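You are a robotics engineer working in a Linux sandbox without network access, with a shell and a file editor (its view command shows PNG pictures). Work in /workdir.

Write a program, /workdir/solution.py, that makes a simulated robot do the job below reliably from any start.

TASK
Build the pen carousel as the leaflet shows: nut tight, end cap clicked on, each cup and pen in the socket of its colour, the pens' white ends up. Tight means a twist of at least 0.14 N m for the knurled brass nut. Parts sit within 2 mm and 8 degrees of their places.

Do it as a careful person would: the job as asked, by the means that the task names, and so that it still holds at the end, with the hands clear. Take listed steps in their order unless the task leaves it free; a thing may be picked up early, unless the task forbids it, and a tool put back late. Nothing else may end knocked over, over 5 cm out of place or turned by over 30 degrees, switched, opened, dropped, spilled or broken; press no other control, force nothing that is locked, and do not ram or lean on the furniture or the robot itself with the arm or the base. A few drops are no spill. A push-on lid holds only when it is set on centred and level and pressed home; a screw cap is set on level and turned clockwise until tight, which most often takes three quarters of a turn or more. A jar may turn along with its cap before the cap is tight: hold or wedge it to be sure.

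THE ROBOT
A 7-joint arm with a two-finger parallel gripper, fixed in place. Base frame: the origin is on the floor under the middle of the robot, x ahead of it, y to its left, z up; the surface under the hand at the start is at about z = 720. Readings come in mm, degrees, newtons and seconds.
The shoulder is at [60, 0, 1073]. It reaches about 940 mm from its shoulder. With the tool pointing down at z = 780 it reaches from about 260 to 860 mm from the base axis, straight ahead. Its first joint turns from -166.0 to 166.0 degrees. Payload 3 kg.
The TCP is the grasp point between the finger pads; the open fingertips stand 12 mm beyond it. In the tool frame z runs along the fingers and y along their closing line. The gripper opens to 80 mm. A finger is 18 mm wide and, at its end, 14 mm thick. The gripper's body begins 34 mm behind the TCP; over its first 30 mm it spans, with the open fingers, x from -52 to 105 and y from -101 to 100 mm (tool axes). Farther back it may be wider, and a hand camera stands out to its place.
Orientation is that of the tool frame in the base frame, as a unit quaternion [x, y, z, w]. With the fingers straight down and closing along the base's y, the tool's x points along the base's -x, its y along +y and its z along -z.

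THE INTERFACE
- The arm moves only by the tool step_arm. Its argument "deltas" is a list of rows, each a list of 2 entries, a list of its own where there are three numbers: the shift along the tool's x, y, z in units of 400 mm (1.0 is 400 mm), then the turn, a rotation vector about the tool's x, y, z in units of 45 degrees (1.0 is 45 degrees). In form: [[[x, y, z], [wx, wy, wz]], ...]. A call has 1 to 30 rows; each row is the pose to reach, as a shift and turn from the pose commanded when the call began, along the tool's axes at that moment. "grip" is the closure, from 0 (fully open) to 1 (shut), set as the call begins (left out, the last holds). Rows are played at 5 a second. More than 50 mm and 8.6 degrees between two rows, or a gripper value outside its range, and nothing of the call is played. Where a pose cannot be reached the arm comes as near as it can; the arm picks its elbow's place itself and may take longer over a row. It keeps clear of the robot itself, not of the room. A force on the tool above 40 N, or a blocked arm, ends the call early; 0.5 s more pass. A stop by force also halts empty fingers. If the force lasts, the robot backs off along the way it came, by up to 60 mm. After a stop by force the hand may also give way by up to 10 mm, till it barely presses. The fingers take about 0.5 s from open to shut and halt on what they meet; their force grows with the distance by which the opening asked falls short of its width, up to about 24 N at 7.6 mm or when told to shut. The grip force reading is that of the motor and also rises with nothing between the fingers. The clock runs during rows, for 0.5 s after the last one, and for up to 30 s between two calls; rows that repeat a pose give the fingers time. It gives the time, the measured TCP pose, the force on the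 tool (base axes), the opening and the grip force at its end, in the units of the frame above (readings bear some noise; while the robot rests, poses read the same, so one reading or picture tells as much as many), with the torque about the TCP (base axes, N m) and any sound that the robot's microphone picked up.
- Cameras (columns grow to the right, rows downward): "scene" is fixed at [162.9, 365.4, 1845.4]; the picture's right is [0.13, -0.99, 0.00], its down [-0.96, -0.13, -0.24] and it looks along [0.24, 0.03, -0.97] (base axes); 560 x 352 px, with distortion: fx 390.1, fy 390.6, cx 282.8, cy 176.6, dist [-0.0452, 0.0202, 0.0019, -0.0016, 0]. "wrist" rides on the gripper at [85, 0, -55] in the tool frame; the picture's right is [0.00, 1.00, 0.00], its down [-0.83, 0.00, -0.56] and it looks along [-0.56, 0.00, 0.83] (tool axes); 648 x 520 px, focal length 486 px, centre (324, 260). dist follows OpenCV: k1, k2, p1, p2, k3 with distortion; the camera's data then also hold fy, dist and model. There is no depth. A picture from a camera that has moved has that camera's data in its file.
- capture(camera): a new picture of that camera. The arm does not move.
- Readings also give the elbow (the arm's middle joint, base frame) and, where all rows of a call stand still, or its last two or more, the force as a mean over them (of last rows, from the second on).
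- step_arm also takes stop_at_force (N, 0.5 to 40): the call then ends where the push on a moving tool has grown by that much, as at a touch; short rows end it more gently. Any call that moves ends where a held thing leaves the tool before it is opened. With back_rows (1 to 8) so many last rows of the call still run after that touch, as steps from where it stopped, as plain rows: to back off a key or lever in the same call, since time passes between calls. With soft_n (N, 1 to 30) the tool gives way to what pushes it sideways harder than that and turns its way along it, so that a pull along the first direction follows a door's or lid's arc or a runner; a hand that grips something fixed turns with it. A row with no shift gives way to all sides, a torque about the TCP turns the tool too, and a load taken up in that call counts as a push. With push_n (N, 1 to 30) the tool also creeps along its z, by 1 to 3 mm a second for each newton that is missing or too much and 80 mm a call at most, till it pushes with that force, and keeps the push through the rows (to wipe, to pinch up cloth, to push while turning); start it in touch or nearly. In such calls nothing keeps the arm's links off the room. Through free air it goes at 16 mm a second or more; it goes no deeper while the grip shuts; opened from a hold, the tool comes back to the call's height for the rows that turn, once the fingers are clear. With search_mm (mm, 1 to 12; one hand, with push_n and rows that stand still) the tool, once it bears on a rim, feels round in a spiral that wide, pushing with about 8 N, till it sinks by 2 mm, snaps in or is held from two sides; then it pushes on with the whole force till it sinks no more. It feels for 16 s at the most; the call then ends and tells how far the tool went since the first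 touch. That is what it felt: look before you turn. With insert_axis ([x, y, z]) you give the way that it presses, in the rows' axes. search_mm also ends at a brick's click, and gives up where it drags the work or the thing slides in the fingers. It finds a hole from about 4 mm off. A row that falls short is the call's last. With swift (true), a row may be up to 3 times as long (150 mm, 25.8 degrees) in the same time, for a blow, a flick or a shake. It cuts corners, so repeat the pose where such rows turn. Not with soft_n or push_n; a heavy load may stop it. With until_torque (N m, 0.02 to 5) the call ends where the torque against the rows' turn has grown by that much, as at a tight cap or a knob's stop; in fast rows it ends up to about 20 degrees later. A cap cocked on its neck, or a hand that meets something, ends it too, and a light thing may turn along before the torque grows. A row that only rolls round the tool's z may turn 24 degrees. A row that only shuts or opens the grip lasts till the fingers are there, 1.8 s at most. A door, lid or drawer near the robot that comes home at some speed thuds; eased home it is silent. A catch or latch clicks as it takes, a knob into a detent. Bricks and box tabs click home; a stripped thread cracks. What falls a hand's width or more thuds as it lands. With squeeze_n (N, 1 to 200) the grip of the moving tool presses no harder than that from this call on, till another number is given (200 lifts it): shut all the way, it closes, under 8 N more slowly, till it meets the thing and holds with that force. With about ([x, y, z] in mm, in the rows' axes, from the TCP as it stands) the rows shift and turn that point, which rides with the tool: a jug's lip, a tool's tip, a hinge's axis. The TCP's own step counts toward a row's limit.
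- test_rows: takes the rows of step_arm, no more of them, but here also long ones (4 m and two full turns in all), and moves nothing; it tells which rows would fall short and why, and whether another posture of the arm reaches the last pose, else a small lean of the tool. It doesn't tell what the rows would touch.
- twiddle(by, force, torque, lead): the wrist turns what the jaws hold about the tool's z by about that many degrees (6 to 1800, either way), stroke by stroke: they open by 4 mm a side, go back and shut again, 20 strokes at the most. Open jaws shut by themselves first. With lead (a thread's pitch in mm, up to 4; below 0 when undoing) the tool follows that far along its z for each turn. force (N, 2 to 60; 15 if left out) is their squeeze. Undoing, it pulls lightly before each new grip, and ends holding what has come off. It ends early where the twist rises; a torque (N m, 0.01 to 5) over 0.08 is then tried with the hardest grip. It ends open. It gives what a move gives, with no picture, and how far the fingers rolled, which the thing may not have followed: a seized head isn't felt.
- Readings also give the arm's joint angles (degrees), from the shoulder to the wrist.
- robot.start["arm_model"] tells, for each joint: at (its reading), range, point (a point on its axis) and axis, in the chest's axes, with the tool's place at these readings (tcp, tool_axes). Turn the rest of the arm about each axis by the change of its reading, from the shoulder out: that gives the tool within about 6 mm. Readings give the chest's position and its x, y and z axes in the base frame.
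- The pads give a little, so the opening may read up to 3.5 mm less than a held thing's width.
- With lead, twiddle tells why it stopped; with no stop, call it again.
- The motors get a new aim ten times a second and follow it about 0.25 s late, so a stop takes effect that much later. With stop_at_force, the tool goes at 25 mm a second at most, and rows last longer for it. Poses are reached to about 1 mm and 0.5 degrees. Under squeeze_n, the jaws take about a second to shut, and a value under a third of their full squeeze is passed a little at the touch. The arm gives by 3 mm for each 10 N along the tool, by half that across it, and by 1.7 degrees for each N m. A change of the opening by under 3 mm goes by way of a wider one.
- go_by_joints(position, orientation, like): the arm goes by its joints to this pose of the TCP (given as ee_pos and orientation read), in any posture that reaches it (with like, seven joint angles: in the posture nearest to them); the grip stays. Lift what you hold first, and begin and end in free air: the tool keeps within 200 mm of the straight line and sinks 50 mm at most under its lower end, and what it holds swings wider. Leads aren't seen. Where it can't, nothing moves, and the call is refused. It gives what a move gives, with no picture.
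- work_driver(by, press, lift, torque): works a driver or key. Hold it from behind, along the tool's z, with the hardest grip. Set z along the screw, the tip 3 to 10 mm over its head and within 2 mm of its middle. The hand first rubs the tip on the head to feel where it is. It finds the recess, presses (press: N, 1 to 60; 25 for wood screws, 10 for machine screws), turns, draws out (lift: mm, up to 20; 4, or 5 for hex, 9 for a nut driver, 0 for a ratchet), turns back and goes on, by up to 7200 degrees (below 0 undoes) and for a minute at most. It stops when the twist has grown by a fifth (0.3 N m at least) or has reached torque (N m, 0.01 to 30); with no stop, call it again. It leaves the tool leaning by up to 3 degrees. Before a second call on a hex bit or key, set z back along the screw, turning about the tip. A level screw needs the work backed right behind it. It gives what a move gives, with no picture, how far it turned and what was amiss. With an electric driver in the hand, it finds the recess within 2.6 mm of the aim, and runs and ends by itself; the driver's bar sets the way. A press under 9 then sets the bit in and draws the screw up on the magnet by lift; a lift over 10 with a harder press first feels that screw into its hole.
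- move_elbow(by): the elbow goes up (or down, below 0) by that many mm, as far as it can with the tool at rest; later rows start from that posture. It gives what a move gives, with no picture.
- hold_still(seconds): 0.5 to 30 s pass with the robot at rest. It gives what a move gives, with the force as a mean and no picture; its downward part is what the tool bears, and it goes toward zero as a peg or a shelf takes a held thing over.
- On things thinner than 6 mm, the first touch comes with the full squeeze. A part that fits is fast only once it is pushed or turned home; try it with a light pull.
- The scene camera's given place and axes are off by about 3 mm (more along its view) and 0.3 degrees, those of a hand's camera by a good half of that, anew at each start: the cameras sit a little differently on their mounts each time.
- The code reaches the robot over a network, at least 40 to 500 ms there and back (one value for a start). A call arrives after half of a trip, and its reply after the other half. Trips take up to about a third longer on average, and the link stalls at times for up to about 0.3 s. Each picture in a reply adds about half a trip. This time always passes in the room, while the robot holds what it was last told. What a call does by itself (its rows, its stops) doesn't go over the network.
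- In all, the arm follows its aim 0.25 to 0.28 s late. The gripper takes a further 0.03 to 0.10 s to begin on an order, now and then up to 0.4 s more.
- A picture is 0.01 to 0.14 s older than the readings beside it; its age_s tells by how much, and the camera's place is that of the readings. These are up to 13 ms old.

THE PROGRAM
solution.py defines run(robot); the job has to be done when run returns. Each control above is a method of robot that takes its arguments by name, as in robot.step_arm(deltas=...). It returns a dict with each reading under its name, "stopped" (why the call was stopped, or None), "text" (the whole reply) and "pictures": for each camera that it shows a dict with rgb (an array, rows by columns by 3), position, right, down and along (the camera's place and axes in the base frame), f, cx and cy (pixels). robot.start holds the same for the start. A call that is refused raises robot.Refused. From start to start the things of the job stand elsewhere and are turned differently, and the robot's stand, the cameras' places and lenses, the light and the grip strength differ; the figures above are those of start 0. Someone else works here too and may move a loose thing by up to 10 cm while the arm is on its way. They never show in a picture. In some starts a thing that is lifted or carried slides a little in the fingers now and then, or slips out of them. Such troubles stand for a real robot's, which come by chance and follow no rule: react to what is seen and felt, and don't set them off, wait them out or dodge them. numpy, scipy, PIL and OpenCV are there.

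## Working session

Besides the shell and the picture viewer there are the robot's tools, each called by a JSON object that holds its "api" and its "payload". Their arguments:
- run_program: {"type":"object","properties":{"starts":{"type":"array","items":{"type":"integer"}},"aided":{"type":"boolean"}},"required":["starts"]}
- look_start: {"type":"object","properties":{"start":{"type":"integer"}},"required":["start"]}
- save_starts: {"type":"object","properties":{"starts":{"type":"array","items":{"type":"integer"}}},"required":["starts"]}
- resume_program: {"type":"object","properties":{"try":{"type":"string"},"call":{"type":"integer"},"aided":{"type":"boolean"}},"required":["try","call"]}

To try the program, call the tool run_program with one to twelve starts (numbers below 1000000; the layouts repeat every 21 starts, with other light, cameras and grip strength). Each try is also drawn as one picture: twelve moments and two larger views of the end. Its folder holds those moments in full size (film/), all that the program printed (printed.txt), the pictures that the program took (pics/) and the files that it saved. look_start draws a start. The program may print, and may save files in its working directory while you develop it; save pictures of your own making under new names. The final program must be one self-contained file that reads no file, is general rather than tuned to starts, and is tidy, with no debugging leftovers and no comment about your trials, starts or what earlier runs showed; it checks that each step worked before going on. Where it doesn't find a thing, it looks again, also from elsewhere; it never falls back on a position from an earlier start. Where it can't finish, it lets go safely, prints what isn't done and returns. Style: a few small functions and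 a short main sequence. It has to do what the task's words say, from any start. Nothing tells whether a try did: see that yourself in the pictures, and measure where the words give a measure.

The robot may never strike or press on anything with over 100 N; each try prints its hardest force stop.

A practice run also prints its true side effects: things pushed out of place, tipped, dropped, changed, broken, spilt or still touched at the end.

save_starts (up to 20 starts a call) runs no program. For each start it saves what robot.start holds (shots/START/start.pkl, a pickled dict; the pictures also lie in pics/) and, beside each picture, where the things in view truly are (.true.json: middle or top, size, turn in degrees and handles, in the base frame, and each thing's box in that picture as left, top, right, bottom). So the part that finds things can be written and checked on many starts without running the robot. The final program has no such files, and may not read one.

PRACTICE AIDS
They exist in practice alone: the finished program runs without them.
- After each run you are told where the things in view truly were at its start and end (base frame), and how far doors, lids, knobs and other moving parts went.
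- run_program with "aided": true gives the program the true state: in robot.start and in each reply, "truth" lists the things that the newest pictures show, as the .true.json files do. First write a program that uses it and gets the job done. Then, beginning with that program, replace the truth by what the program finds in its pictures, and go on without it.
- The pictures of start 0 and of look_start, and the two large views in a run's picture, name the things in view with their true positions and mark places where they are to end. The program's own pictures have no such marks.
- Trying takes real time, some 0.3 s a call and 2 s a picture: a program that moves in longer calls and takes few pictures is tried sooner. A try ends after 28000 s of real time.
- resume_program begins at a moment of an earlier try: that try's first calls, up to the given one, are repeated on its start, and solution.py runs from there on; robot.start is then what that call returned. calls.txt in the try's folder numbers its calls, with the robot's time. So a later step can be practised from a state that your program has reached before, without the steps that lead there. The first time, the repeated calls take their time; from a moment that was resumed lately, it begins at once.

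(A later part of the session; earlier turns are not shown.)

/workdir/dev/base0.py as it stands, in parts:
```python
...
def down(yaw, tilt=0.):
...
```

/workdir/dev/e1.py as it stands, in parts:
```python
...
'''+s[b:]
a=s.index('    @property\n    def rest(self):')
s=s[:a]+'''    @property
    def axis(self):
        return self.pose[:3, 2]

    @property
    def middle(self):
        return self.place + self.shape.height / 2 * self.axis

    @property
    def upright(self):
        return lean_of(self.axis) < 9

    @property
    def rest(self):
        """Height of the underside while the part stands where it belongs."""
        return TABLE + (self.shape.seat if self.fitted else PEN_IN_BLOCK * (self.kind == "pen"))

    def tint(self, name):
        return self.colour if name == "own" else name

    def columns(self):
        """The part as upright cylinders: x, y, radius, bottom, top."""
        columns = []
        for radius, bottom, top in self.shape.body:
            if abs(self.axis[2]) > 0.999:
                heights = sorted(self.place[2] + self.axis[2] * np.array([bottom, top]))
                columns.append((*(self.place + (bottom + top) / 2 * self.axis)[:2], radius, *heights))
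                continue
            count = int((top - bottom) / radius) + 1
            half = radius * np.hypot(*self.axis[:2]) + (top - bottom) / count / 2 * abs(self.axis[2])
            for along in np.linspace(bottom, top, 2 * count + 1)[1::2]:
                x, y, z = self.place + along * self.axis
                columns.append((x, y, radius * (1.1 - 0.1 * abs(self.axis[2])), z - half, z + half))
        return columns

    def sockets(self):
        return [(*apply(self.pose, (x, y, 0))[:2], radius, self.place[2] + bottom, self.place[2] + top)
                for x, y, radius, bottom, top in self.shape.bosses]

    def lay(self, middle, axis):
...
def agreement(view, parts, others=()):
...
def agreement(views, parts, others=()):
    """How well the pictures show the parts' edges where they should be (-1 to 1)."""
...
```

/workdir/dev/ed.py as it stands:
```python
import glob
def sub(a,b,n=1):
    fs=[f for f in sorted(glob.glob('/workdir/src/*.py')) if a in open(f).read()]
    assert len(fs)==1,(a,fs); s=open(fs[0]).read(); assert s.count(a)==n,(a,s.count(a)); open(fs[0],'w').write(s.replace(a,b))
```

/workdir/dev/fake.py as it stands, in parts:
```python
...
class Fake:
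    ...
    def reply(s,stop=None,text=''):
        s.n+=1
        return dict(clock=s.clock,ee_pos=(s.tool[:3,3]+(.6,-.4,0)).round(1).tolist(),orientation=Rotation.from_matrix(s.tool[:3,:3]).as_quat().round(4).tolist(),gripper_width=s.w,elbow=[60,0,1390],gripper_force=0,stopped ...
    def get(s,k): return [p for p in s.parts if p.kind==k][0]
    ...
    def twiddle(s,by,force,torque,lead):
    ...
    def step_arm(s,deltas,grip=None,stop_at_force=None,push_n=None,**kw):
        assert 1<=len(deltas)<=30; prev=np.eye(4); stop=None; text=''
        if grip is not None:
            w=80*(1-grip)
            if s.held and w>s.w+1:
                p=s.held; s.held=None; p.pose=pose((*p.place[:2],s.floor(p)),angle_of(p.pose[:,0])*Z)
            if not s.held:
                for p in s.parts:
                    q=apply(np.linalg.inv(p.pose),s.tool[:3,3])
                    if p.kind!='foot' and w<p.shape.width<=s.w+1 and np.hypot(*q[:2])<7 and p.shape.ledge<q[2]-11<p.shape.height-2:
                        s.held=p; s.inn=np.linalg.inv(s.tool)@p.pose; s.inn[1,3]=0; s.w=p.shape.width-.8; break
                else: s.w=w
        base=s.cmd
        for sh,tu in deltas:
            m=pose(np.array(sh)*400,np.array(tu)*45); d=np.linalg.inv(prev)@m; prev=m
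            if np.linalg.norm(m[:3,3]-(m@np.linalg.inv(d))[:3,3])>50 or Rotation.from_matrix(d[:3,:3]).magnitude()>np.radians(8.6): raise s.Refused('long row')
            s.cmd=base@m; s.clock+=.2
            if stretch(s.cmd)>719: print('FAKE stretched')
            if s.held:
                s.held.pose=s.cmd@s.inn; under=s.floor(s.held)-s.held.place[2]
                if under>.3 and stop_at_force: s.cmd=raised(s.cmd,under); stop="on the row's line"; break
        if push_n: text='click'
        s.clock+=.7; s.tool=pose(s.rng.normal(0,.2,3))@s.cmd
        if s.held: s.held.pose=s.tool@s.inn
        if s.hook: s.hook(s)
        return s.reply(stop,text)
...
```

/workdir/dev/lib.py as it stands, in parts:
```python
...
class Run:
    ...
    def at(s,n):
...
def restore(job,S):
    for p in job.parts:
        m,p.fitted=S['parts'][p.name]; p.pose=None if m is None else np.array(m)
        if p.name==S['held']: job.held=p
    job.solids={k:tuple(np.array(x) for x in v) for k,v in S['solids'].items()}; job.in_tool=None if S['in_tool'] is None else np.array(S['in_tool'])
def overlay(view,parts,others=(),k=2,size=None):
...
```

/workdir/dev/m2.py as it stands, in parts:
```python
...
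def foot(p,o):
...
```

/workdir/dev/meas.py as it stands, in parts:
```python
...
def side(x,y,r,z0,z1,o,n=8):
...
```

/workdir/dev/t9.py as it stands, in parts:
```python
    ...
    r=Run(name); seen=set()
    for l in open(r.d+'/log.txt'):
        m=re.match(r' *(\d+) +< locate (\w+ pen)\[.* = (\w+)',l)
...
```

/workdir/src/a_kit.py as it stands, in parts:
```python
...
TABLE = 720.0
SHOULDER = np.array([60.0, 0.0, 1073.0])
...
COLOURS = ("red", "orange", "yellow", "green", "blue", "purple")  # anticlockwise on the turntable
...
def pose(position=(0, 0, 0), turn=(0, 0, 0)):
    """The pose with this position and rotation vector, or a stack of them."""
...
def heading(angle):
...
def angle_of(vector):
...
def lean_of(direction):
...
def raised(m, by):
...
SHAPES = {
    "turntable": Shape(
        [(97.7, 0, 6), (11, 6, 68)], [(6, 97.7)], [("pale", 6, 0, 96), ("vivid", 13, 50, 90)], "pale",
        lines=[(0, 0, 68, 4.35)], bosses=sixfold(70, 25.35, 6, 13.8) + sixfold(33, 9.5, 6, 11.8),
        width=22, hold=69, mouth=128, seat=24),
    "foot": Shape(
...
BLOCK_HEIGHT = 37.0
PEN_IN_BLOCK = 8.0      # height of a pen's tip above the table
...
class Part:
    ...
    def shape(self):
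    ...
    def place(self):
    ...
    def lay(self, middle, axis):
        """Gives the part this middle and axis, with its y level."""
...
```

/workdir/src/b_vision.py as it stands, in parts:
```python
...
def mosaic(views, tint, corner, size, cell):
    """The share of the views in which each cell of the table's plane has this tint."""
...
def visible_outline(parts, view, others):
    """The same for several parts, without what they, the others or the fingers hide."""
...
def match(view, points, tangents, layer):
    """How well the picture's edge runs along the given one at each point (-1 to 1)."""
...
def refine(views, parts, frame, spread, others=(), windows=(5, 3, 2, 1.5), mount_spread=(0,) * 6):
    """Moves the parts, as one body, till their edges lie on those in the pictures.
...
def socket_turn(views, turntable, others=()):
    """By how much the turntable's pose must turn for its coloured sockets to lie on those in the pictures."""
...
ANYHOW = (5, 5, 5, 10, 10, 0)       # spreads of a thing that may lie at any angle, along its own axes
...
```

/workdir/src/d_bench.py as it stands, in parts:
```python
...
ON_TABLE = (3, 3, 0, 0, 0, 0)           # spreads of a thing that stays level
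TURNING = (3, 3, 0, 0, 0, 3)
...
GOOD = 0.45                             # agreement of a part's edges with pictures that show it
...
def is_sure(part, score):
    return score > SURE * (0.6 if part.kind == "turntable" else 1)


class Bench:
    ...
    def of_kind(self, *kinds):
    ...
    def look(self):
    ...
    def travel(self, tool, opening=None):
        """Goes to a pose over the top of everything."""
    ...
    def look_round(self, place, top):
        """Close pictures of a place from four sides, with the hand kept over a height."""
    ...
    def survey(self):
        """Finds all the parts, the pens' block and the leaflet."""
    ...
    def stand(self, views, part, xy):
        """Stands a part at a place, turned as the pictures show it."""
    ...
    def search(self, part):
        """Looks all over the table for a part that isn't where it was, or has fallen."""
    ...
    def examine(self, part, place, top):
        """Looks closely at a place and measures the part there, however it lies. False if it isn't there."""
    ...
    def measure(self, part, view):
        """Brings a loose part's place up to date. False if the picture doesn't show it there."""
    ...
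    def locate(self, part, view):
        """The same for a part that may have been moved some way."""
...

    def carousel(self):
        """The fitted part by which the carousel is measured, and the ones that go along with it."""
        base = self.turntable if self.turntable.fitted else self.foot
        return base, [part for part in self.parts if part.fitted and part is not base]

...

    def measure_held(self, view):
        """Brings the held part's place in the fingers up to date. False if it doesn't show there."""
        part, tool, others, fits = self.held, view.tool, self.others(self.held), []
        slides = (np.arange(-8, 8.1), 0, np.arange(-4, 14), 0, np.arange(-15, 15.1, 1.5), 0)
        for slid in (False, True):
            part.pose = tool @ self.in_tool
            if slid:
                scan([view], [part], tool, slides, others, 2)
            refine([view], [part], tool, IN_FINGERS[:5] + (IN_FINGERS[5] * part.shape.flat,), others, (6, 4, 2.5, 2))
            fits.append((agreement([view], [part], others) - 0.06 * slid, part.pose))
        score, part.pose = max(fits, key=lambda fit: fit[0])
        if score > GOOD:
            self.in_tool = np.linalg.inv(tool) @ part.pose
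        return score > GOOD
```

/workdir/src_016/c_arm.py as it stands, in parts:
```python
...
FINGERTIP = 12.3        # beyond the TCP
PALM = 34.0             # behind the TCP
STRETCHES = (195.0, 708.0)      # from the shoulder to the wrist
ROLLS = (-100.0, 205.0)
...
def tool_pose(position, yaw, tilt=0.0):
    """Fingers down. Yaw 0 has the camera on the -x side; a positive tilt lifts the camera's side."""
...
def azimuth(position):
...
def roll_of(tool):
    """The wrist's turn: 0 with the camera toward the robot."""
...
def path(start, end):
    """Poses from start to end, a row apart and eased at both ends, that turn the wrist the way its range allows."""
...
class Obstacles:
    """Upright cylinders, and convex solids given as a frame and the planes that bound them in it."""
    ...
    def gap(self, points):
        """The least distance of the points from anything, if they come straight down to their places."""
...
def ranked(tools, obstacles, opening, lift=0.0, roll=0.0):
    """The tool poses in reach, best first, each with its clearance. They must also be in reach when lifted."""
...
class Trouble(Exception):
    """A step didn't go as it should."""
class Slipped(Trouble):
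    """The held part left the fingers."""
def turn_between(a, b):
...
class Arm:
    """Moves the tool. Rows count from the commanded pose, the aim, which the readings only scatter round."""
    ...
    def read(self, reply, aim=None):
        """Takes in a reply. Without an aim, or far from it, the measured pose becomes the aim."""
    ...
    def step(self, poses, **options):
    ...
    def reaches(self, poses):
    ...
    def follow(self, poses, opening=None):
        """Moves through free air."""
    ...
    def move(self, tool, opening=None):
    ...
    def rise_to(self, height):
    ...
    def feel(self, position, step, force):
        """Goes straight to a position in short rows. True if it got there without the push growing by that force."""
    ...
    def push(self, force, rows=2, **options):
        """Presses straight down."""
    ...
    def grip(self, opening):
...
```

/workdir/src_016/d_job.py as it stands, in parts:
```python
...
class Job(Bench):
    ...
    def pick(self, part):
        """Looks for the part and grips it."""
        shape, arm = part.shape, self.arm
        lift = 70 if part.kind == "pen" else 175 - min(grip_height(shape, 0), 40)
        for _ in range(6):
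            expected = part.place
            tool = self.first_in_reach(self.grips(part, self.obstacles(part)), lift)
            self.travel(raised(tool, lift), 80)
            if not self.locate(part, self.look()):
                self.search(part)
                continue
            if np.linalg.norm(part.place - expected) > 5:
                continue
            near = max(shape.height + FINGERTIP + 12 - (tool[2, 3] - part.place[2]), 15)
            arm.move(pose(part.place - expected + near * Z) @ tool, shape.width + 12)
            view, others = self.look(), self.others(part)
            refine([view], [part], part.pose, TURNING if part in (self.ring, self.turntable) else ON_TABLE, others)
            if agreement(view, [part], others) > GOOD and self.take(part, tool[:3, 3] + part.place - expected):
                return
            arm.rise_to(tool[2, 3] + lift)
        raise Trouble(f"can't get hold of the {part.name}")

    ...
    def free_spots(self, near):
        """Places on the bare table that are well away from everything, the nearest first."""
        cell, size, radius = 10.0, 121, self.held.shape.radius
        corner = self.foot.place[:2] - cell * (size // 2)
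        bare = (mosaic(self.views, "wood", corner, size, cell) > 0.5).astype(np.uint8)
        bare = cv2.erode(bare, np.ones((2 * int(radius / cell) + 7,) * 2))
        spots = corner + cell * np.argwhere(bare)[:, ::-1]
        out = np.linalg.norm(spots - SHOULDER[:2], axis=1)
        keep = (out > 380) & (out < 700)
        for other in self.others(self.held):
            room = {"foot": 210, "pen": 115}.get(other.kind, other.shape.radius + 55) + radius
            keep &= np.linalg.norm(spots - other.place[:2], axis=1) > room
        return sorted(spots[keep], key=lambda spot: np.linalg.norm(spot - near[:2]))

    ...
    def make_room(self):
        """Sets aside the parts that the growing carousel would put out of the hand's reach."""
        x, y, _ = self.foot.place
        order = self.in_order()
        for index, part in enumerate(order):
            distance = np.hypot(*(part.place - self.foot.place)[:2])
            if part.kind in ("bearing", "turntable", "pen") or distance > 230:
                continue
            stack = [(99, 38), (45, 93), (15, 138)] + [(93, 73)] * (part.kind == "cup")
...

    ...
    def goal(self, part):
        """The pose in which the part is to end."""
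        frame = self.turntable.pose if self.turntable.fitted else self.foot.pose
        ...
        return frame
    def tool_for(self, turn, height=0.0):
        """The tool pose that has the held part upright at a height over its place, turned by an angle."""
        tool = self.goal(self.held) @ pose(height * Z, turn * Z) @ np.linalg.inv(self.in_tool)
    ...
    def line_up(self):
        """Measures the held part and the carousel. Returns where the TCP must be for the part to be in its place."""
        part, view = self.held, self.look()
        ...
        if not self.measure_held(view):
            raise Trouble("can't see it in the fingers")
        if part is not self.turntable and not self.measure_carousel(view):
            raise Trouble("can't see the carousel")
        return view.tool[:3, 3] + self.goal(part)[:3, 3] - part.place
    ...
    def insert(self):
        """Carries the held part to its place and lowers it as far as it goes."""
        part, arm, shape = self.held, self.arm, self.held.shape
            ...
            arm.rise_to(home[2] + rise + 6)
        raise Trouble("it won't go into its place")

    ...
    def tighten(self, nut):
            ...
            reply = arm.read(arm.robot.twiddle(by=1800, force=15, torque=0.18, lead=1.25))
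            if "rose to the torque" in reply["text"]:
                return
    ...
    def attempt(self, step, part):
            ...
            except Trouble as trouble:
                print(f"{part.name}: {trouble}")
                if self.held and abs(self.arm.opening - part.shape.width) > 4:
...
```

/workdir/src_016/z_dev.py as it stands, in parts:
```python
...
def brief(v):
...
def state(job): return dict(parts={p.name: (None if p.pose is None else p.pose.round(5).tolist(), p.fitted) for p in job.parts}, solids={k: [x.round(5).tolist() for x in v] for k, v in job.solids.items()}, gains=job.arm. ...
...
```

```bash
cd /workdir && rm src/d_job.py && python - <<'E'
s=open('src/d_bench.py').read()
a=s.index('    def carousel(self):'); b=s.index('    def measure_held(')
s=s[:a]+'''    @property
    def base(self):
        """The fitted part by which the carousel is measured."""
        return self.turntable if self.turntable.fitted else self.foot

    def fitted_poses(self):
        return {part: part.pose for part in self.parts if part.fitted}

    def carry_along(self, before):
        """Moves the fitted parts from these poses in the way that the base has moved."""
        motion = self.base.pose @ np.linalg.inv(before[self.base])
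        for part, first in before.items():
            part.pose = motion @ first

    def measure_carousel(self, views):
        """Brings the place of the foot and the turn of the turntable up to date. False if they don't show there."""
        base, before = self.base, self.fitted_poses()
        body = [base] if base is self.turntable else list(before)
        others = self.others(*body)
        if sum(len(visible_outline(body, view, others)[0]) for view in views) < 20:
            return True
        if base is self.turntable and agreement(views, body, others) < GOOD:
            base.pose = base.pose @ pose(turn=socket_turn(views, base, [self.held] * bool(self.held)) * Z)
            self.carry_along(before)
        refine(views, body, base.pose, TURNING if base is self.turntable else ON_TABLE, others)
        seen = agreement(views, body, others) > GOOD
        if not seen:
            base.pose = before[base]
        self.carry_along(before)
        return seen

    def find_carousel(self):
        """Makes sure where the carousel is."""
        self.travel(tool_pose((*self.base.place[:2], TABLE + 330), azimuth(self.base.place) + 45))
        if not self.measure_carousel([self.look()]):
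            before = self.fitted_poses()
            self.search(self.base)
            self.carry_along(before)

'''+s[b:]
open('src/d_bench.py','w').write(s)
E
cat > src/e_job.py <<'E'


# ---------------------------------------------------------------- handling the parts

SPINDLE_TOP = TABLE + SHAPES["foot"].height


def grip_at(point, floor, yaw, tilt):
    """The tool pose that grips at a point, or as little over it as keeps the fingertips off a floor."""
    lean = np.radians(abs(tilt))
    return tool_pose((*point[:2], max(point[2], floor + 1.6 + FINGERTIP * np.cos(lean) + 9 * np.sin(lean))), yaw, tilt)


def upright_grips(part):
    yaws = angle_of(part.pose[:, 0]) + np.arange(30, 390, 60 if part.kind == "turntable" else 7.5)
    point, floor = part.place + part.shape.hold * part.axis, part.place[2] + part.shape.ledge
    return [grip_at(point, floor, yaw, tilt) for tilt in (0, -5, 5, -10, 10, -15, 15, -20, 20, 27, 35) for yaw in yaws]


def lying_grip(part, along, turn, tilt):
    point = part.place + along * part.axis
    return grip_at(point, max(TABLE, point[2] - part.shape.radius), angle_of(part.axis) + turn, tilt)


def righting_grips(part):
    """Grips from which a fallen part can be brought upright, with the least slant between it and the hand first."""
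    along = min(part.shape.hold, part.shape.height - 2, 124) or part.shape.height / 2
    tilts = [lean_of(part.axis) - slant for slant in (0, 10, 20, 30, 40, 43, 46)]
    return [lying_grip(part, along, 0, tilt) for tilt in tilts if 0 <= tilt <= 51]


def shifting_grips(part):
    """Grips by which a fallen part can be laid elsewhere, or laid on its side if it is upside down."""
    if lean_of(part.axis) > 160:
        return [lying_grip(part, 1, turn, -40) for turn in range(0, 360, 10)]
    return [lying_grip(part, share * part.shape.height, turn, tilt) for share in (0.5, 0.35, 0.65, 0.2, 0.8)
            for turn in (0, 180) for tilt in (0, -15, 15, 30)]


class Handler(Bench):
    """Picks parts up, sets them down and puts them into their places."""

    def grips(self, part, obstacles):
        """Ways to grip a part where it is, best first, each with its clearance."""
        opening = part.shape.width + 12
        if part.upright:
            return ranked(upright_grips(part), obstacles, opening, 160, 20)
        righting = [choice for tool in righting_grips(part) for choice in ranked([tool], obstacles, opening, 160)]
        return ([choice for choice in righting if choice[0] > 3]
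                + ranked(shifting_grips(part), obstacles, opening, 160, 45))

    def first_in_reach(self, choices, lift):
        """The first of the ranked tool poses that the arm can come down to, or None."""
        refused = []
        for clearance, tool in choices:
            if clearance > 1.5 and all(np.linalg.norm(turn_between(tool, other)) > 14 for other in refused):
                above = raised(tool, lift)
                if self.arm.reaches(path(self.arm.aim, above) + path(above, tool)):
                    return tool
                refused.append(tool)
        return None

    def pick(self, part):
        """Looks for the part and grips it."""
        arm, lift = self.arm, 70 if part.kind == "pen" and part.upright else 145
        for _ in range(4):
            expected = part.pose
            tool = self.first_in_reach(self.grips(part, self.obstacles(part)), lift)
            if tool is None:
                raise Trouble("no room for the hand to grip it")
            self.travel(raised(tool, lift), 80)
            if not self.locate(part, self.look()):
                raise Trouble("it isn't where it was")
            if np.linalg.norm(part.place - expected[:3, 3]) < 5:
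                near = max(part.top + FINGERTIP + 14 - tool[2, 3], 15)
                arm.move(raised(follow_part(tool, expected, part), near), part.shape.width + 12)
                if not self.measure(part, self.look()):
                    raise Trouble("it isn't where it was")
                return self.take(part, follow_part(tool, expected, part))
        raise Trouble("it keeps moving")

    def take(self, part, tool):
        """Goes down round the part and shuts the fingers on it."""
        arm, position = self.arm, tool[:3, 3]
        arm.move(raised(tool, arm.aim[2, 3] - position[2] - 6))
        if not arm.feel(position + 3 * Z, 3, 8):
            raise Trouble("something is in the fingers' way")
        arm.feel(position, 1, 5)
        arm.grip(0)
        self.held, self.in_tool = part, np.linalg.inv(arm.tool) @ part.pose
        self.check_hold()
        origin, axis = self.in_tool[:3, 3], self.in_tool[:3, 2]
        origin[1] = axis[1] * (origin @ axis)
        if not part.shape.flat:
            self.in_tool = self.in_tool @ pose(turn=(angle_of(self.in_tool[1, :3]) - 90) * Z)

    def holds(self):
        return self.held and abs(self.arm.opening - self.held.shape.width) < 4

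    def check_hold(self):
        if not self.holds():
            raise Trouble("it isn't between the fingers")

    def let_go(self):
        part, self.held = self.held, None
        part.pose = self.arm.tool @ self.in_tool
        self.arm.grip(part.shape.width + 10)

    def enter(self, home, rise, lowest):
        """Lowers the held part into an opening, feeling for it if need be. True if it went as deep as it should.

        With the TCP at home the part is seated, and so much higher it meets the opening.
        """
        arm, inside = self.arm, home[2] + rise - 3.5
        arm.feel(home + (rise + 3) * Z, 1, 7)
        if not arm.feel(home + max(rise - 7, 0) * Z, 0.7, 7) and arm.position[2] > inside:
            arm.push(8, search_mm=3)
            home = np.r_[arm.position[:2], home[2]]
        if arm.position[2] > inside:
            return False
        if arm.position[2] > lowest + 8:
            arm.feel(np.r_[home[:2], lowest + 5], 3, 9)
        if arm.position[2] > lowest + 2.5 or rise > 10:
            arm.feel(np.r_[home[:2], lowest], 0.8, 5)
        return arm.position[2] < lowest + 3.5

    # ------------------------------------------------------------ setting down

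    def free_spots(self):
        """Places on the bare table that are well away from everything, the nearest first."""
        cell, size, radius = 10.0, 121, max(self.held.shape.radius, self.held.shape.height / 2)
        corner = self.foot.place[:2] - cell * (size // 2)
        bare = (mosaic(self.views, "wood", corner, size, cell) > 0.5).astype(np.uint8)
        bare = cv2.erode(bare, np.ones((2 * int(radius / cell) + 7,) * 2))
        spots = corner + cell * np.argwhere(bare)[:, ::-1]
        out = np.linalg.norm(spots - SHOULDER[:2], axis=1)
        keep = (out > 380) & (out < 700)
        taken = [(*self.foot.place[:2], 155)] + [(*hole, 60) for hole in self.holes]
        for x, y, room, *_ in taken + self.columns():
            keep &= np.linalg.norm(spots - (x, y), axis=1) > room + 55 + radius
        return sorted(spots[keep], key=lambda spot: np.linalg.norm(spot - self.arm.position[:2]))

    def standing_rests(self):
        """Groups of poses in which the held part can stand: on the table, or for a pen in its block."""
        part = self.held
        spots = self.free_spots()[:100:5] if part.kind != "pen" else [
            hole for hole in self.holes if all(np.hypot(*(q.place[:2] - hole)) > 15 for q in self.others(part))]
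        return [[pose((*spot, part.rest), turn * Z) for turn in range(0, 360, 15)] for spot in spots]

    def lying_rests(self):
        """Groups of poses in which the held part can lie so that it can be brought upright from there."""
        model, obstacles = Part(self.held.kind), self.obstacles()
        for spot in self.free_spots()[::5]:
            rests = []
            for roll in (90, 60, 120, 30):
                model.lay((*spot, TABLE + model.shape.radius), heading(azimuth(np.r_[spot, 0]) + roll))
                if any(gap > 3 for gap, _ in ranked(righting_grips(model), obstacles, model.shape.width + 12, 160)):
                    rests += [model.pose, model.pose @ pose(turn=180 * Z)]
            yield rests

    def put_down(self):
        """Leaves the held part on a free spot: upright if the grip allows, or else on its side."""
        part, arm, obstacles = self.held, self.arm, self.obstacles()
        for rests in itertools.chain(self.standing_rests(), self.lying_rests()):
            tools = [rest @ np.linalg.inv(self.in_tool) for rest in rests]
            choices = ranked(tools, obstacles, part.shape.width + 10, 160, roll_of(arm.aim))
            tool = self.first_in_reach([choice for choice in choices if choice[0] > 2.5], 160)
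            if tool is not None and self.lower_to(tool):
                self.let_go()
                part.pose = tool @ self.in_tool
                return arm.rise_to(max(TABLE + 175, part.top + 50))
        raise Trouble("no free spot to put it down")

    def lower_to(self, tool):
        part, arm = self.held, self.arm
        if part.kind == "pen" and lean_of((tool @ self.in_tool)[:3, 2]) < 45:
            rise = BLOCK_HEIGHT - 1 - PEN_IN_BLOCK
            self.travel(raised(tool, rise + 8))
            return self.enter(tool[:3, 3], rise, tool[2, 3] - 1)
        self.travel(raised(tool, 20))
        arm.feel(tool[:3, 3] - Z, 1.5, 4)
        return arm.position[2] < tool[2, 3] + 6

    # ------------------------------------------------------------ putting in place

    def goal(self, part):
        """The pose in which the part is to end."""
        frame = raised(self.base.pose, TABLE + part.shape.seat - self.base.place[2])
        if part.colour:
            return frame @ pose(turn=60 * COLOURS.index(part.colour) * Z) @ pose((70 if part.kind == "cup" else 33) * X)
        return frame

    def tool_for(self, turn, height=0.0):
        """The tool pose that has the held part upright at a height over its place, turned by an angle."""
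        return self.goal(self.held) @ pose(height * Z, turn * Z) @ np.linalg.inv(self.in_tool)

    def best_way(self, clear):
        """The turn of the held part that leaves the hand most room, and how far over its seat the hand must stop."""
        part, turns = self.held, np.arange(0, 360, 60 if self.held is self.ring else 7.5)
        obstacles = self.obstacles(*([] if part.colour else self.fitted_poses()))
        on_spindle = max(0, SPINDLE_TOP - PALM + 3.5 - self.tool_for(0)[2, 3])
        for short in {"pen": (0, 10, 20), "cup": (0,)}.get(part.kind, (on_spindle,)):
            tools = [self.tool_for(turn, short) for turn in turns]
            choices = ranked(tools, obstacles, part.shape.width + 10, clear - short, roll_of(self.arm.aim))
            if part.kind == "cup":
                choices.sort(key=lambda choice: choice[0] < 3 or not self.sees_socket(choice[1]))
            tool = self.first_in_reach(choices, clear - short)
            if tool is not None:
                return next(turn for turn, option in zip(turns, tools) if option is tool), short
        raise Trouble("no room for the hand to fit it")

    def sees_socket(self, tool):
        """Whether the camera is on the outer side of the cup, where the ring doesn't block its view."""
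        return tool[:2, 0] @ (tool[:2, 3] - self.base.place[:2]) > 0

    def line_up(self):
        """Measures the held part and the carousel. Returns where the TCP must be for the part to be in its place."""
        part, view = self.held, self.look()
        self.check_hold()
        if not self.measure_held(view):
            raise Trouble("can't see it in the fingers")
        if not self.measure_carousel([view]):
            raise Trouble("can't see the carousel")
        return view.tool[:3, 3] + self.goal(part)[:3, 3] - part.place

    def insert(self):
        """Carries the held part to its place and lowers it as far as it goes."""
        part, arm = self.held, self.arm
        rise = part.shape.mouth - part.shape.seat
        clear = max(fitted.top for fitted in self.fitted_poses()) + 15 - TABLE - part.shape.seat
        turn, short = self.best_way(clear)
        self.travel(self.tool_for(turn, clear))
        self.line_up()
        if np.linalg.norm(turn_between(arm.tool, self.tool_for(turn))) > 3:
            turn, short = self.best_way(clear)
        if np.linalg.norm(self.tool_for(turn, clear)[:3, 3] - arm.position) > 2.5:
            self.travel(self.tool_for(turn, clear))
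        for _ in range(5):
            arm.move(self.tool_for(turn, rise + 6))
            home = self.line_up()
            if np.linalg.norm(turn_between(arm.tool, self.tool_for(turn))) < 1.2:
                if self.enter(home, rise, home[2] + short + {"nut": 7, "cap": 1.5}.get(part.kind, -1.5)):
                    return
                arm.rise_to(home[2] + rise + 6)
        raise Trouble("it won't go into its place")


def follow_part(tool, expected, part):
    """A tool pose that was chosen for a part's expected pose, moved to suit the measured one."""
    if part.upright and part.kind != "turntable":
        return pose(part.place - expected[:3, 3]) @ tool
    return part.pose @ np.linalg.inv(expected) @ tool


# ---------------------------------------------------------------- the job

class Job(Handler):
    def in_order(self):
        return self.of_kind("bearing", "turntable", "sleeve", "ring", "collar", "nut", "cap", "cup", "pen")

    def make_room(self):
        """Sets aside the parts that the growing carousel would put out of the hand's reach."""
        x, y, _ = self.foot.place
        order = self.in_order()
        for index, part in enumerate(order):
            distance = np.hypot(*(part.place - self.foot.place)[:2])
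            if part.kind in ("bearing", "turntable", "pen") or distance > 230:
                continue
            stack = [(99, 38), (45, 93), (15, 138)] + [(93, 73)] * (part.kind == "cup")
            columns = self.columns(*order[:index + 1]) + [(x, y, r, TABLE, TABLE + top) for r, top in stack]
            choices = self.grips(part, Obstacles(columns, list(self.solids.values())))
            if distance < 104 + part.shape.radius or not choices or choices[0][0] < 4:
                self.attempt(self.set_aside, part)

    def set_aside(self, part):
        if not self.held:
            self.pick(part)
        self.put_down()

    def pick_upright(self, part):
        """Picks the part up. A fallen one is set down and gripped anew till it can be fitted as it is held."""
        for _ in range(4):
            self.pick(part)
            if lean_of(-self.in_tool[:3, 2]) < (47 if part.kind in ("pen", "cap", "nut") else 36):
                return
            self.put_down()
        raise Trouble("can't get it upright")

    def fit(self, part):
        """Takes a part to its place, makes it fast and checks it."""
        if not part.fitted:
            if not self.held:
                self.pick_upright(part)
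            self.insert()
            if part.kind == "cap":
                self.press_home()
            self.let_go()
            self.mark_fitted(part)
        if part.kind == "nut":
            self.tighten(part)
        if part.kind == "cap" and not self.arm.clicked:
            self.press_top(part)
        self.arm.rise_to(max(TABLE + 185, self.arm.position[2] + 60))
        self.check(part, [self.look()])

    def mark_fitted(self, part):
        goal = self.goal(part)
        part.pose, part.fitted = goal @ pose(turn=(angle_of(part.pose[:, 0]) - angle_of(goal[:, 0])) * Z), True

    def over_spindle(self, height, opening):
        """Brings the fingers round or over the spindle's top."""
        tool = tool_pose((*self.base.place[:2], height), azimuth(self.base.place) + 45)
        self.arm.rise_to(height + 25)
        self.travel(raised(tool, 25), opening)
        return tool

    def tighten(self, nut):
        arm = self.arm
        arm.move(self.over_spindle(TABLE + nut.shape.seat + 9 + FINGERTIP + 1, nut.shape.width + 10))
        for _ in range(6):
            if "rose to the torque" in arm.read(arm.robot.twiddle(by=1800, force=15, torque=0.18, lead=1.25))["text"]:
                return
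        raise Trouble("it doesn't get tight")

    def press_home(self):
        """Presses down harder and harder till the cap clicks, then eases off."""
        self.arm.clicked = False
        for force in (6, 10, 13, 16, 20):
            if not self.arm.clicked:
                self.arm.push(force, 8)
        self.arm.push(2, 8)

    def press_top(self, cap):
        """Presses the cap on with the tips of the shut fingers."""
        tool = self.over_spindle(cap.top + FINGERTIP, 0)
        self.arm.feel(tool[:3, 3] - 2 * Z, 1, 3)
        self.press_home()
        if not self.arm.clicked:
            cap.fitted = False
            raise Trouble("it doesn't click on")

    def is_seated(self, part):
        goal = self.goal(part)
        return np.linalg.norm(part.place - goal[:3, 3]) < 2.5 and lean_of(part.axis) < 6

    def check(self, part, views):
        """Makes sure that a part that has been fitted is in its place."""
        self.measure_carousel(views)
        others = self.others(part)
        spread = ANYHOW if len(views) > 1 else (0.5, 0.5, 3, 0.5, 0.5, 3 * part.shape.flat)
        refine(views, [part], part.pose, spread, others)
        seated = agreement(views, [part], others) > GOOD and self.is_seated(part)
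        if not seated:
            self.mark_fitted(part)
            seated = self.examine(part, part.middle, part.top) and self.is_seated(part)
        if seated or part.kind == "nut":
            self.mark_fitted(part)
        else:
            part.fitted = False
        if not seated:
            raise Trouble("it doesn't sit in its place")

    def recover(self, part):
        """Frees the hand after trouble and finds out how things stand."""
        if self.held and not self.holds():
            self.let_go()
        if self.held and (part.kind != "pen" or lean_of(-self.in_tool[:3, 2]) > 15):
            self.put_down()
        if not self.held and not part.fitted:
            self.search(part)
            if self.is_seated(part):
                self.mark_fitted(part)
        self.find_carousel()

    def attempt(self, step, part, tries=6):
        """Runs a step for a part, and again after trouble. True if it worked in the end."""
        for count in range(tries):
            try:
                if count:
                    self.recover(part)
                step(part)
                return True
            except (Trouble, self.arm.robot.Refused) as trouble:
                print(f"{part.name}: {trouble}")
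        self.free_hand()
        return False

    def free_hand(self):
        """Leaves what the hand holds on the table or, failing that, where it is."""
        try:
            if self.holds():
                self.put_down()
        except (Trouble, self.arm.robot.Refused) as trouble:
            print(f"{self.held.name if self.held else 'hand'}: {trouble}")
        if self.held:
            self.arm.feel(np.r_[self.arm.position[:2], TABLE + FINGERTIP], 5, 5)
            self.let_go()
        self.arm.rise_to(TABLE + 300)

    def inspect(self):
        """Looks the carousel over from all round, and fits again what is amiss."""
        views = self.look_round(self.base.place, max(part.top for part in self.fitted_poses()))
        for part in self.of_kind("cap", "cup", "pen"):
            try:
                if part.fitted:
                    self.check(part, views)
            except Trouble as trouble:
                print(f"{part.name}: {trouble}")
            if not part.fitted or (part.kind == "cap" and not self.arm.clicked):
                part.fitted = self.attempt(self.fit, part)
                views = self.look_round(self.base.place, max(part.top for part in self.fitted_poses()))

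    def build(self):
        """Fits the parts in order. Without a part of the stack on the spindle, the rest can't follow."""
        for part in self.in_order():
            if not self.attempt(self.fit, part):
                part.fitted = False
                if part.kind not in ("cap", "cup", "pen"):
                    raise Trouble(f"the {part.name} isn't fitted")


def run(robot):
    job = Job(Arm(robot))
    try:
        job.survey()
        job.make_room()
        job.build()
        job.inspect()
        job.arm.rise_to(TABLE + 300)
    except (Trouble, robot.Refused) as trouble:
        print("Stopped:", trouble)
    left = [part.name for part in job.in_order() if not part.fitted]
    print("Not fitted: " + ", ".join(left) if left else "The carousel is built.")
E
cd dev && cat > e2.py <<'E'
from ed import sub
sub('from dataclasses import','import itertools\nfrom dataclasses import')
sub('''    @property
    def height(self):
        return max(top for _, _, top in self.body)
''','''    @property
    def height(self):
        return max(top for _, _, top in self.body)

    @property
    def flat(self):
        """Too wide to come to rest on its side. Such a part's turn about its axis is measured, too."""
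        return self.radius > 40
''')
sub('''    @property
    def rest(self):''','''    @property
    def standing(self):
        return self.upright and abs(self.place[2] - self.rest) < 3

    @property
    def top(self):
        return max(column[4] for column in self.columns())

    @property
    def rest(self):''')
sub('''    spread = ANYHOW[:5] + (10 * bool(shape.hexes or shape.bosses),)
''','''    spread = ANYHOW[:5] + (10 * shape.flat,)
''')
sub('''    def clearance(self, tool, opening):''','''    def room(self, points):
        """The same, with the table counted in."""
        return min(self.gap(points), points[:, 2].min() - TABLE)

    def clearance(self, tool, opening):''')
sub("return min(self.gap(hand), self.gap(fingers), self.gap(under_arm), hand[:, 2].min() - TABLE)","return min(self.room(hand), self.gap(fingers), self.gap(under_arm))")
sub('''        if STRETCHES[0] < near and far < STRETCHES[1] and ROLLS[0] < roll_of(tool) < ROLLS[1]:
            clearance = obstacles.clearance(tool, opening)
            tilt = np.degrees(np.arccos(np.clip(-tool[2, 2], -1, 1)))
''','''        tilt = lean_of(-tool[:3, 2])
        if STRETCHES[0] < near and far < STRETCHES[1] and ROLLS[0] < roll_of(tool) < ROLLS[1] and tilt < 55:
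            clearance = obstacles.clearance(tool, opening)
''')
sub('''class Slipped(Trouble):
    """The held part left the fingers."""


''','')
sub('''        if "left the tool" in str(reply.get("stopped")):
            raise Slipped("it slipped out of the fingers")
''','''        for sound in re.findall(r"\\b(snap|click|pop)", str(reply.get("heard"))):
            self.clicked = sound != "pop"
        if "left the tool" in str(reply.get("stopped")):
            raise Trouble("it slipped out of the fingers")
''')
sub('import itertools\n','import itertools\nimport re\n')
sub('''        self.bias, self.pairs = np.zeros(3), []
''','''        self.bias, self.pairs = np.zeros(3), []
        self.clicked = False    # whether the last sound of a catch was that of its taking
''')
sub("""for _c in (Bench, Job):
    for _n in 'identify calibrate locate measure_carousel measure_held first_in_reach take best_turn sort_pens lower check is_fitted'.split():""","""for _c in (Bench, Handler, Job):
    for _n in 'identify calibrate locate measure measure_carousel measure_held first_in_reach take best_way sort_pens enter check revise_moved lower_to'.split():""")
sub("'survey search pick insert tighten press_cap fit set_aside put_down make_room withdraw inspect stand_up'","'survey search pick insert tighten press_home press_top fit set_aside put_down make_room inspect examine recover find_carousel free_hand'")
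sub("more = 'clear %.1f' % [c for c, t in a[1] if t is r][0]","more = 'clear ' + str([round(float(c), 1) for c, t in a[1] if t is r or r is None][:3])")
sub("AG.append(round(r, 2))","AG.append(round(float(r), 2))")
sub("def state(job): return dict(","def state(job): return dict(holes=np.array(job.holes).tolist(), ")
sub("more = brief(a[0].turntable if a[0].turntable.fitted else a[0].foot)","more = brief(a[0].base)")
sub("""'%.1f' % angle_of(v.pose[:, 0]) if""","""'%.1f/%.1f' % (angle_of(v.pose[:, 0]), lean_of(v.axis)) if""")
E
python e2.py && sed -i "s/if push_n: text='click'/if push_n and push_n>9: text='snap'/; s/stopped=stop,text=text,/stopped=stop,text=text,heard=text,/" fake.py && sed -i "s/    job.solids={k:tuple/    job.holes=np.array(S.get('holes',[])); job.solids={k:tuple/" lib.py && (time OMP_NUM_THREADS=1 python tf.py) 2>&1 | tail -30
```

```text
The carousel is built.
calls 506 clock 779.6000000000346 cpu 196
121
foot [0. 0. 0.]; bearing [ 0.2  0.4 14. ]; turntable [ 0.2  0.3 24. ]; sleeve [ 0.3  0.7 30. ]; ring [ 0.5  0.5 76. ]; collar [ 2.5  1.5 92. ]; red cup [42.7 56.1 30. ]; red pen [20.4 26.3 30. ]; orange cup [-26.6  65.   30. ]; orange pen [-12.5  30.9  30. ]; yellow cup [-69.2   9.5  30. ]; yellow pen [-32.    4.4  30. ]; green cup [-42.2 -55.3  30. ]; green pen [-19.8 -25.8  30. ]; blue cup [ 26.7 -64.4  30. ]; blue pen [ 13.  -30.3  30. ]; nut [  1.4   0.5 101. ]; cap [  0.1   0.5 118. ]; purple cup [69.7 -8.4 30. ]; purple pen [32.6 -4.1 30. ]; 
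real	3m10.133s
user	3m8.155s
sys	0m8.332s
```

```bash
cd /workdir/dev && grep -A22 "> fit  collar" /tmp/f0/log.txt | grep -v '^ *[0-9]* *\(\. \|test None\|PIC\)' | cut -c1-170; cat > t11.py <<'E'
from lib import *
import re
for name in sys.argv[1:]:
    r=Run(name); out=[]; neg=[]; last=None
    for l in open(r.d+'/log.txt'):
        m=re.match(r' *(\d+) +< check ([a-z ]+)\[',l)
        if m:
            job,v=r.at(int(m[1])); p=[q for q in job.parts if q.name==m[2]][0]; job.mark_fitted(p); job.measure_carousel([v]); o=job.others(p)
            refine([v],[p],p.pose,(0.5,0.5,3,0.5,0.5,3*p.shape.flat),o); d=p.place-job.goal(p)[:3,3]
            out.append(f"{p.name} {agreement([v],[p],o):.2f} {np.hypot(*d[:2]):.1f}/{d[2]:.1f}")
            job.mark_fitted(p); order=job.in_order(); k=order.index(p)+1
            if k<len(order) and k<9:
                p=order[k]; job.mark_fitted(p); o=job.others(p); refine([v],[p],p.pose,(0.5,0.5,3,0.5,0.5,3*p.shape.flat),o); d=p.place-job.goal(p)[:3,3]
                neg.append(f"{p.name} {agreement([v],[p],o):.2f} {d[2]:.1f}")
    print(name,'; '.join(out)); print('  NEG','; '.join(neg))
E
OMP_NUM_THREADS=1 python t11.py 016_start1 016_start3 016_start6 016_start9 &
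OMP_NUM_THREADS=1 python t2.py 016_start1 016_start3 016_start6 016_start9 014_start0 014_start4 | cut -c1-420; wait
```

```text
 131 > fit  collar[753.2 334.1 720. ]0.0/0.0 t=172
 131  > pick  collar[753.2 334.1 720. ]0.0/0.0 t=172
 132   < first_in_reach  = [753.2 334.1 734.6]roll-26tilt-5.0 clear [14.3] 
 135    < measure collar[753.2 334.  720. ]0.0/0.0 = True  
 135   < locate collar[753.2 334.  720. ]0.0/0.0 = True  
 137   < measure collar[753.6 334.  720. ]0.0/0.0 = True  
 141   < take collar[753.6 334.  720. ]0.0/0.0 = None  
 141  < pick collar[753.6 334.  720. ]0.0/0.0 = None  
 141  > insert  t=183
 142    < first_in_reach  = [414.5 559.5 826.4]roll-28tilt-5.0 clear [40.0] 
 142   < best_way  = [337.50,0]  
016_start1 bearing 0.96 0.3/-0.3; turntable 0.90 0.0/0.2; sleeve 0.82 0.1/0.6; ring 0.90 0.1/0.3; collar 0.74 0.6/-0.2; nut 0.76 0.7/1.2; cap 0.74 0.9/0.5; red cup 0.87 0.6/-0.3; orange cup 0.87 0.2/-0.2; yellow cup 0.91 0.7/-0.0; blue cup 0.90 0.3/-0.5; purple cup 0.87 0.5/-0.4; red pen 0.73 0.1/1.5; orange pen 0.73 0.5/1.8; yellow pen 0.70 0.4/1.4; green pen 0.75 0.5/0.3; purple pen 0.76 0.1/0.1
  NEG turntable 0.01 0.7; sleeve 0.02 1.1; ring 0.02 0.8; collar 0.34 -1.3; nut 0.16 -0.1; cap 0.02 -2.0; red cup 0.12 1.0; orange cup -0.00 0.0
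016_start3 bearing 0.97 0.4/-0.9; turntable 0.90 0.0/-0.1; sleeve 0.84 0.2/-0.0; ring 0.91 0.5/0.2; collar 0.78 0.5/0.0; nut 0.87 0.7/2.2; cap 0.79 1.4/-0.7; red cup 0.87 0.4/-0.5; orange cup 0.88 0.3/-0.5; yellow cup 0.89 0.4/-0.1; green cup 0.87 0.6/-0.7; blue cup 0.87 0.2/0.0; purple cup 0.90 0.9/-0.0; red pen 0.63 0.4/0.5; orange pen 0.81 0.4/0.5; yellow pen 0.82 0.5/1.6; green pen 0.73 0.2/-0.4
  NEG turntable 0.02 0.9; sleeve -0.01 -2.4; ring 0.09 1.5; collar 0.18 -2.3; nut 0.11 1.2; cap 0.11 1.2; red cup -0.07 -0.5; orange cup -0.01 -1.1
016_start6 bearing 0.96 0.2/-0.4; turntable 0.90 0.0/0.1; sleeve 0.62 0.3/0.7; ring 0.90 0.2/0.2; collar 0.62 0.4/-0.4; nut 0.89 0.7/1.5; cap 0.77 1.1/0.0; red cup 0.89 0.4/-0.8; orange cup 0.87 0.3/-0.3; yellow cup 0.86 0.4/-0.6; green cup 0.85 0.4/-0.2; purple cup 0.86 0.3/-0.3; red pen 0.78 0.1/0.6; yellow pen 0.72 0.3/0.8; green pen 0.74 0.3/-0.5; purple pen 0.79 0.3/0.1
  NEG turntable 0.00 -0.2; sleeve -0.00 0.3; ring 0.02 0.9; collar 0.28 -0.3; nut 0.09 0.2; cap 0.10 0.1; red cup 0.20 -0.3; orange cup 0.14 0.4
016_start9 bearing 0.91 0.3/-0.3; turntable 0.90 0.0/0.0; sleeve 0.86 0.2/0.5; ring 0.89 0.3/0.4; collar 0.86 0.7/-1.2; nut 0.77 0.4/2.2; cap 0.81 0.8/0.4; red cup 0.86 0.5/-0.8; orange cup 0.87 0.3/-0.3; yellow cup 0.92 0.4/-0.2; green cup 0.84 0.2/-0.4; blue cup 0.85 0.6/-0.1; purple cup 0.89 0.6/-0.3; red pen 0.76 0.2/1.6; orange pen 0.75 0.3/1.9; green pen 0.72 0.3/0.5; purple pen 0.79 0.2/-0.0
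  NEG turntable -0.01 -0.8; sleeve 0.04 -0.1; ring 0.01 1.9; collar 0.17 -0.3; nut 0.15 0.1; cap 0.03 0.4; red cup 0.01 0.8; orange cup 0.15 -1.8
016_start1 [] [('red', array([ 2.3, -2.9])), ('orange', array([ 1.5, -1.8])), ('yellow', array([ 1.5, -2.1])), ('green', array([ 2.3, -2.4])), ('blue', array([ 2.3, -2.3]))]
['2.03/0.88', '1.84/0.84', '1.51/0.82', '1.42/0.82', '1.24/0.82', '1.22/0.77', '0.30/0.67', '0.25/0.63', '0.17/0.55']
016_start3 [] [('red', array([-2.2, -1.5])), ('orange', array([-1.5, -1.7])), ('yellow', array([-2. , -2.3])), ('green', array([-1.4, -2.1])), ('blue', array([-2.4, -1.1]))]
['2.16/0.87', '1.99/0.83', '1.76/0.90', '1.46/0.81', '1.08/0.89', '1.04/0.84', '0.23/0.62', '0.23/0.61', '0.21/0.59']
016_start6 [] [('red', array([ 0.2, -3.1])), ('orange', array([ 0.3, -2.9])), ('yellow', array([ 0.2, -3.2])), ('green', array([-0.6, -2.4])), ('blue', array([-0.1, -3.2]))]
['1.86/0.87', '1.71/0.83', '1.65/0.85', '1.65/0.78', '1.63/0.86', '1.45/0.84', '0.32/0.68', '0.20/0.58', '0.17/0.56']
016_start9 [] [('red', array([ 1.1, -3.4])), ('orange', array([-0.3, -2.7])), ('yellow', array([ 0.1, -2.5])), ('green', array([ 0.3, -2.5])), ('blue', array([-0.1, -3.1]))]
['1.62/0.84', '1.56/0.90', '1.29/0.80', '1.09/0.86', '0.91/0.79', '0.84/0.79', '0.37/0.72', '0.22/0.61', '0.21/0.59']
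014_start0 [] [('red', array([-1.7, -3.6])), ('orange', array([-2. , -2.7])), ('yellow', array([-2.1, -2.8])), ('green', array([-1.2, -3.2])), ('blue', array([-0.5, -3.7]))]
['1.31/0.80', '1.29/0.84', '1.05/0.77', '0.92/0.79', '0.91/0.78', '0.88/0.76', '0.28/0.65', '0.14/0.52', '0.14/0.52']
014_start4 [] [('red', array([-0.5,  0.7])), ('orange', array([-1.8, -0.5])), ('yellow', array([-1.6,  0.9])), ('green', array([-1.1,  1.2])), ('blue', array([-0.7,  1.1])), ('purple', array([-1.2,  1. ]))]
['2.20/0.89', '2.06/0.89', '1.44/0.80', '1.18/0.80', '0.83/0.75', '0.78/0.73', '0.28/0.65', '0.23/0.62', '0.20/0.59']
```

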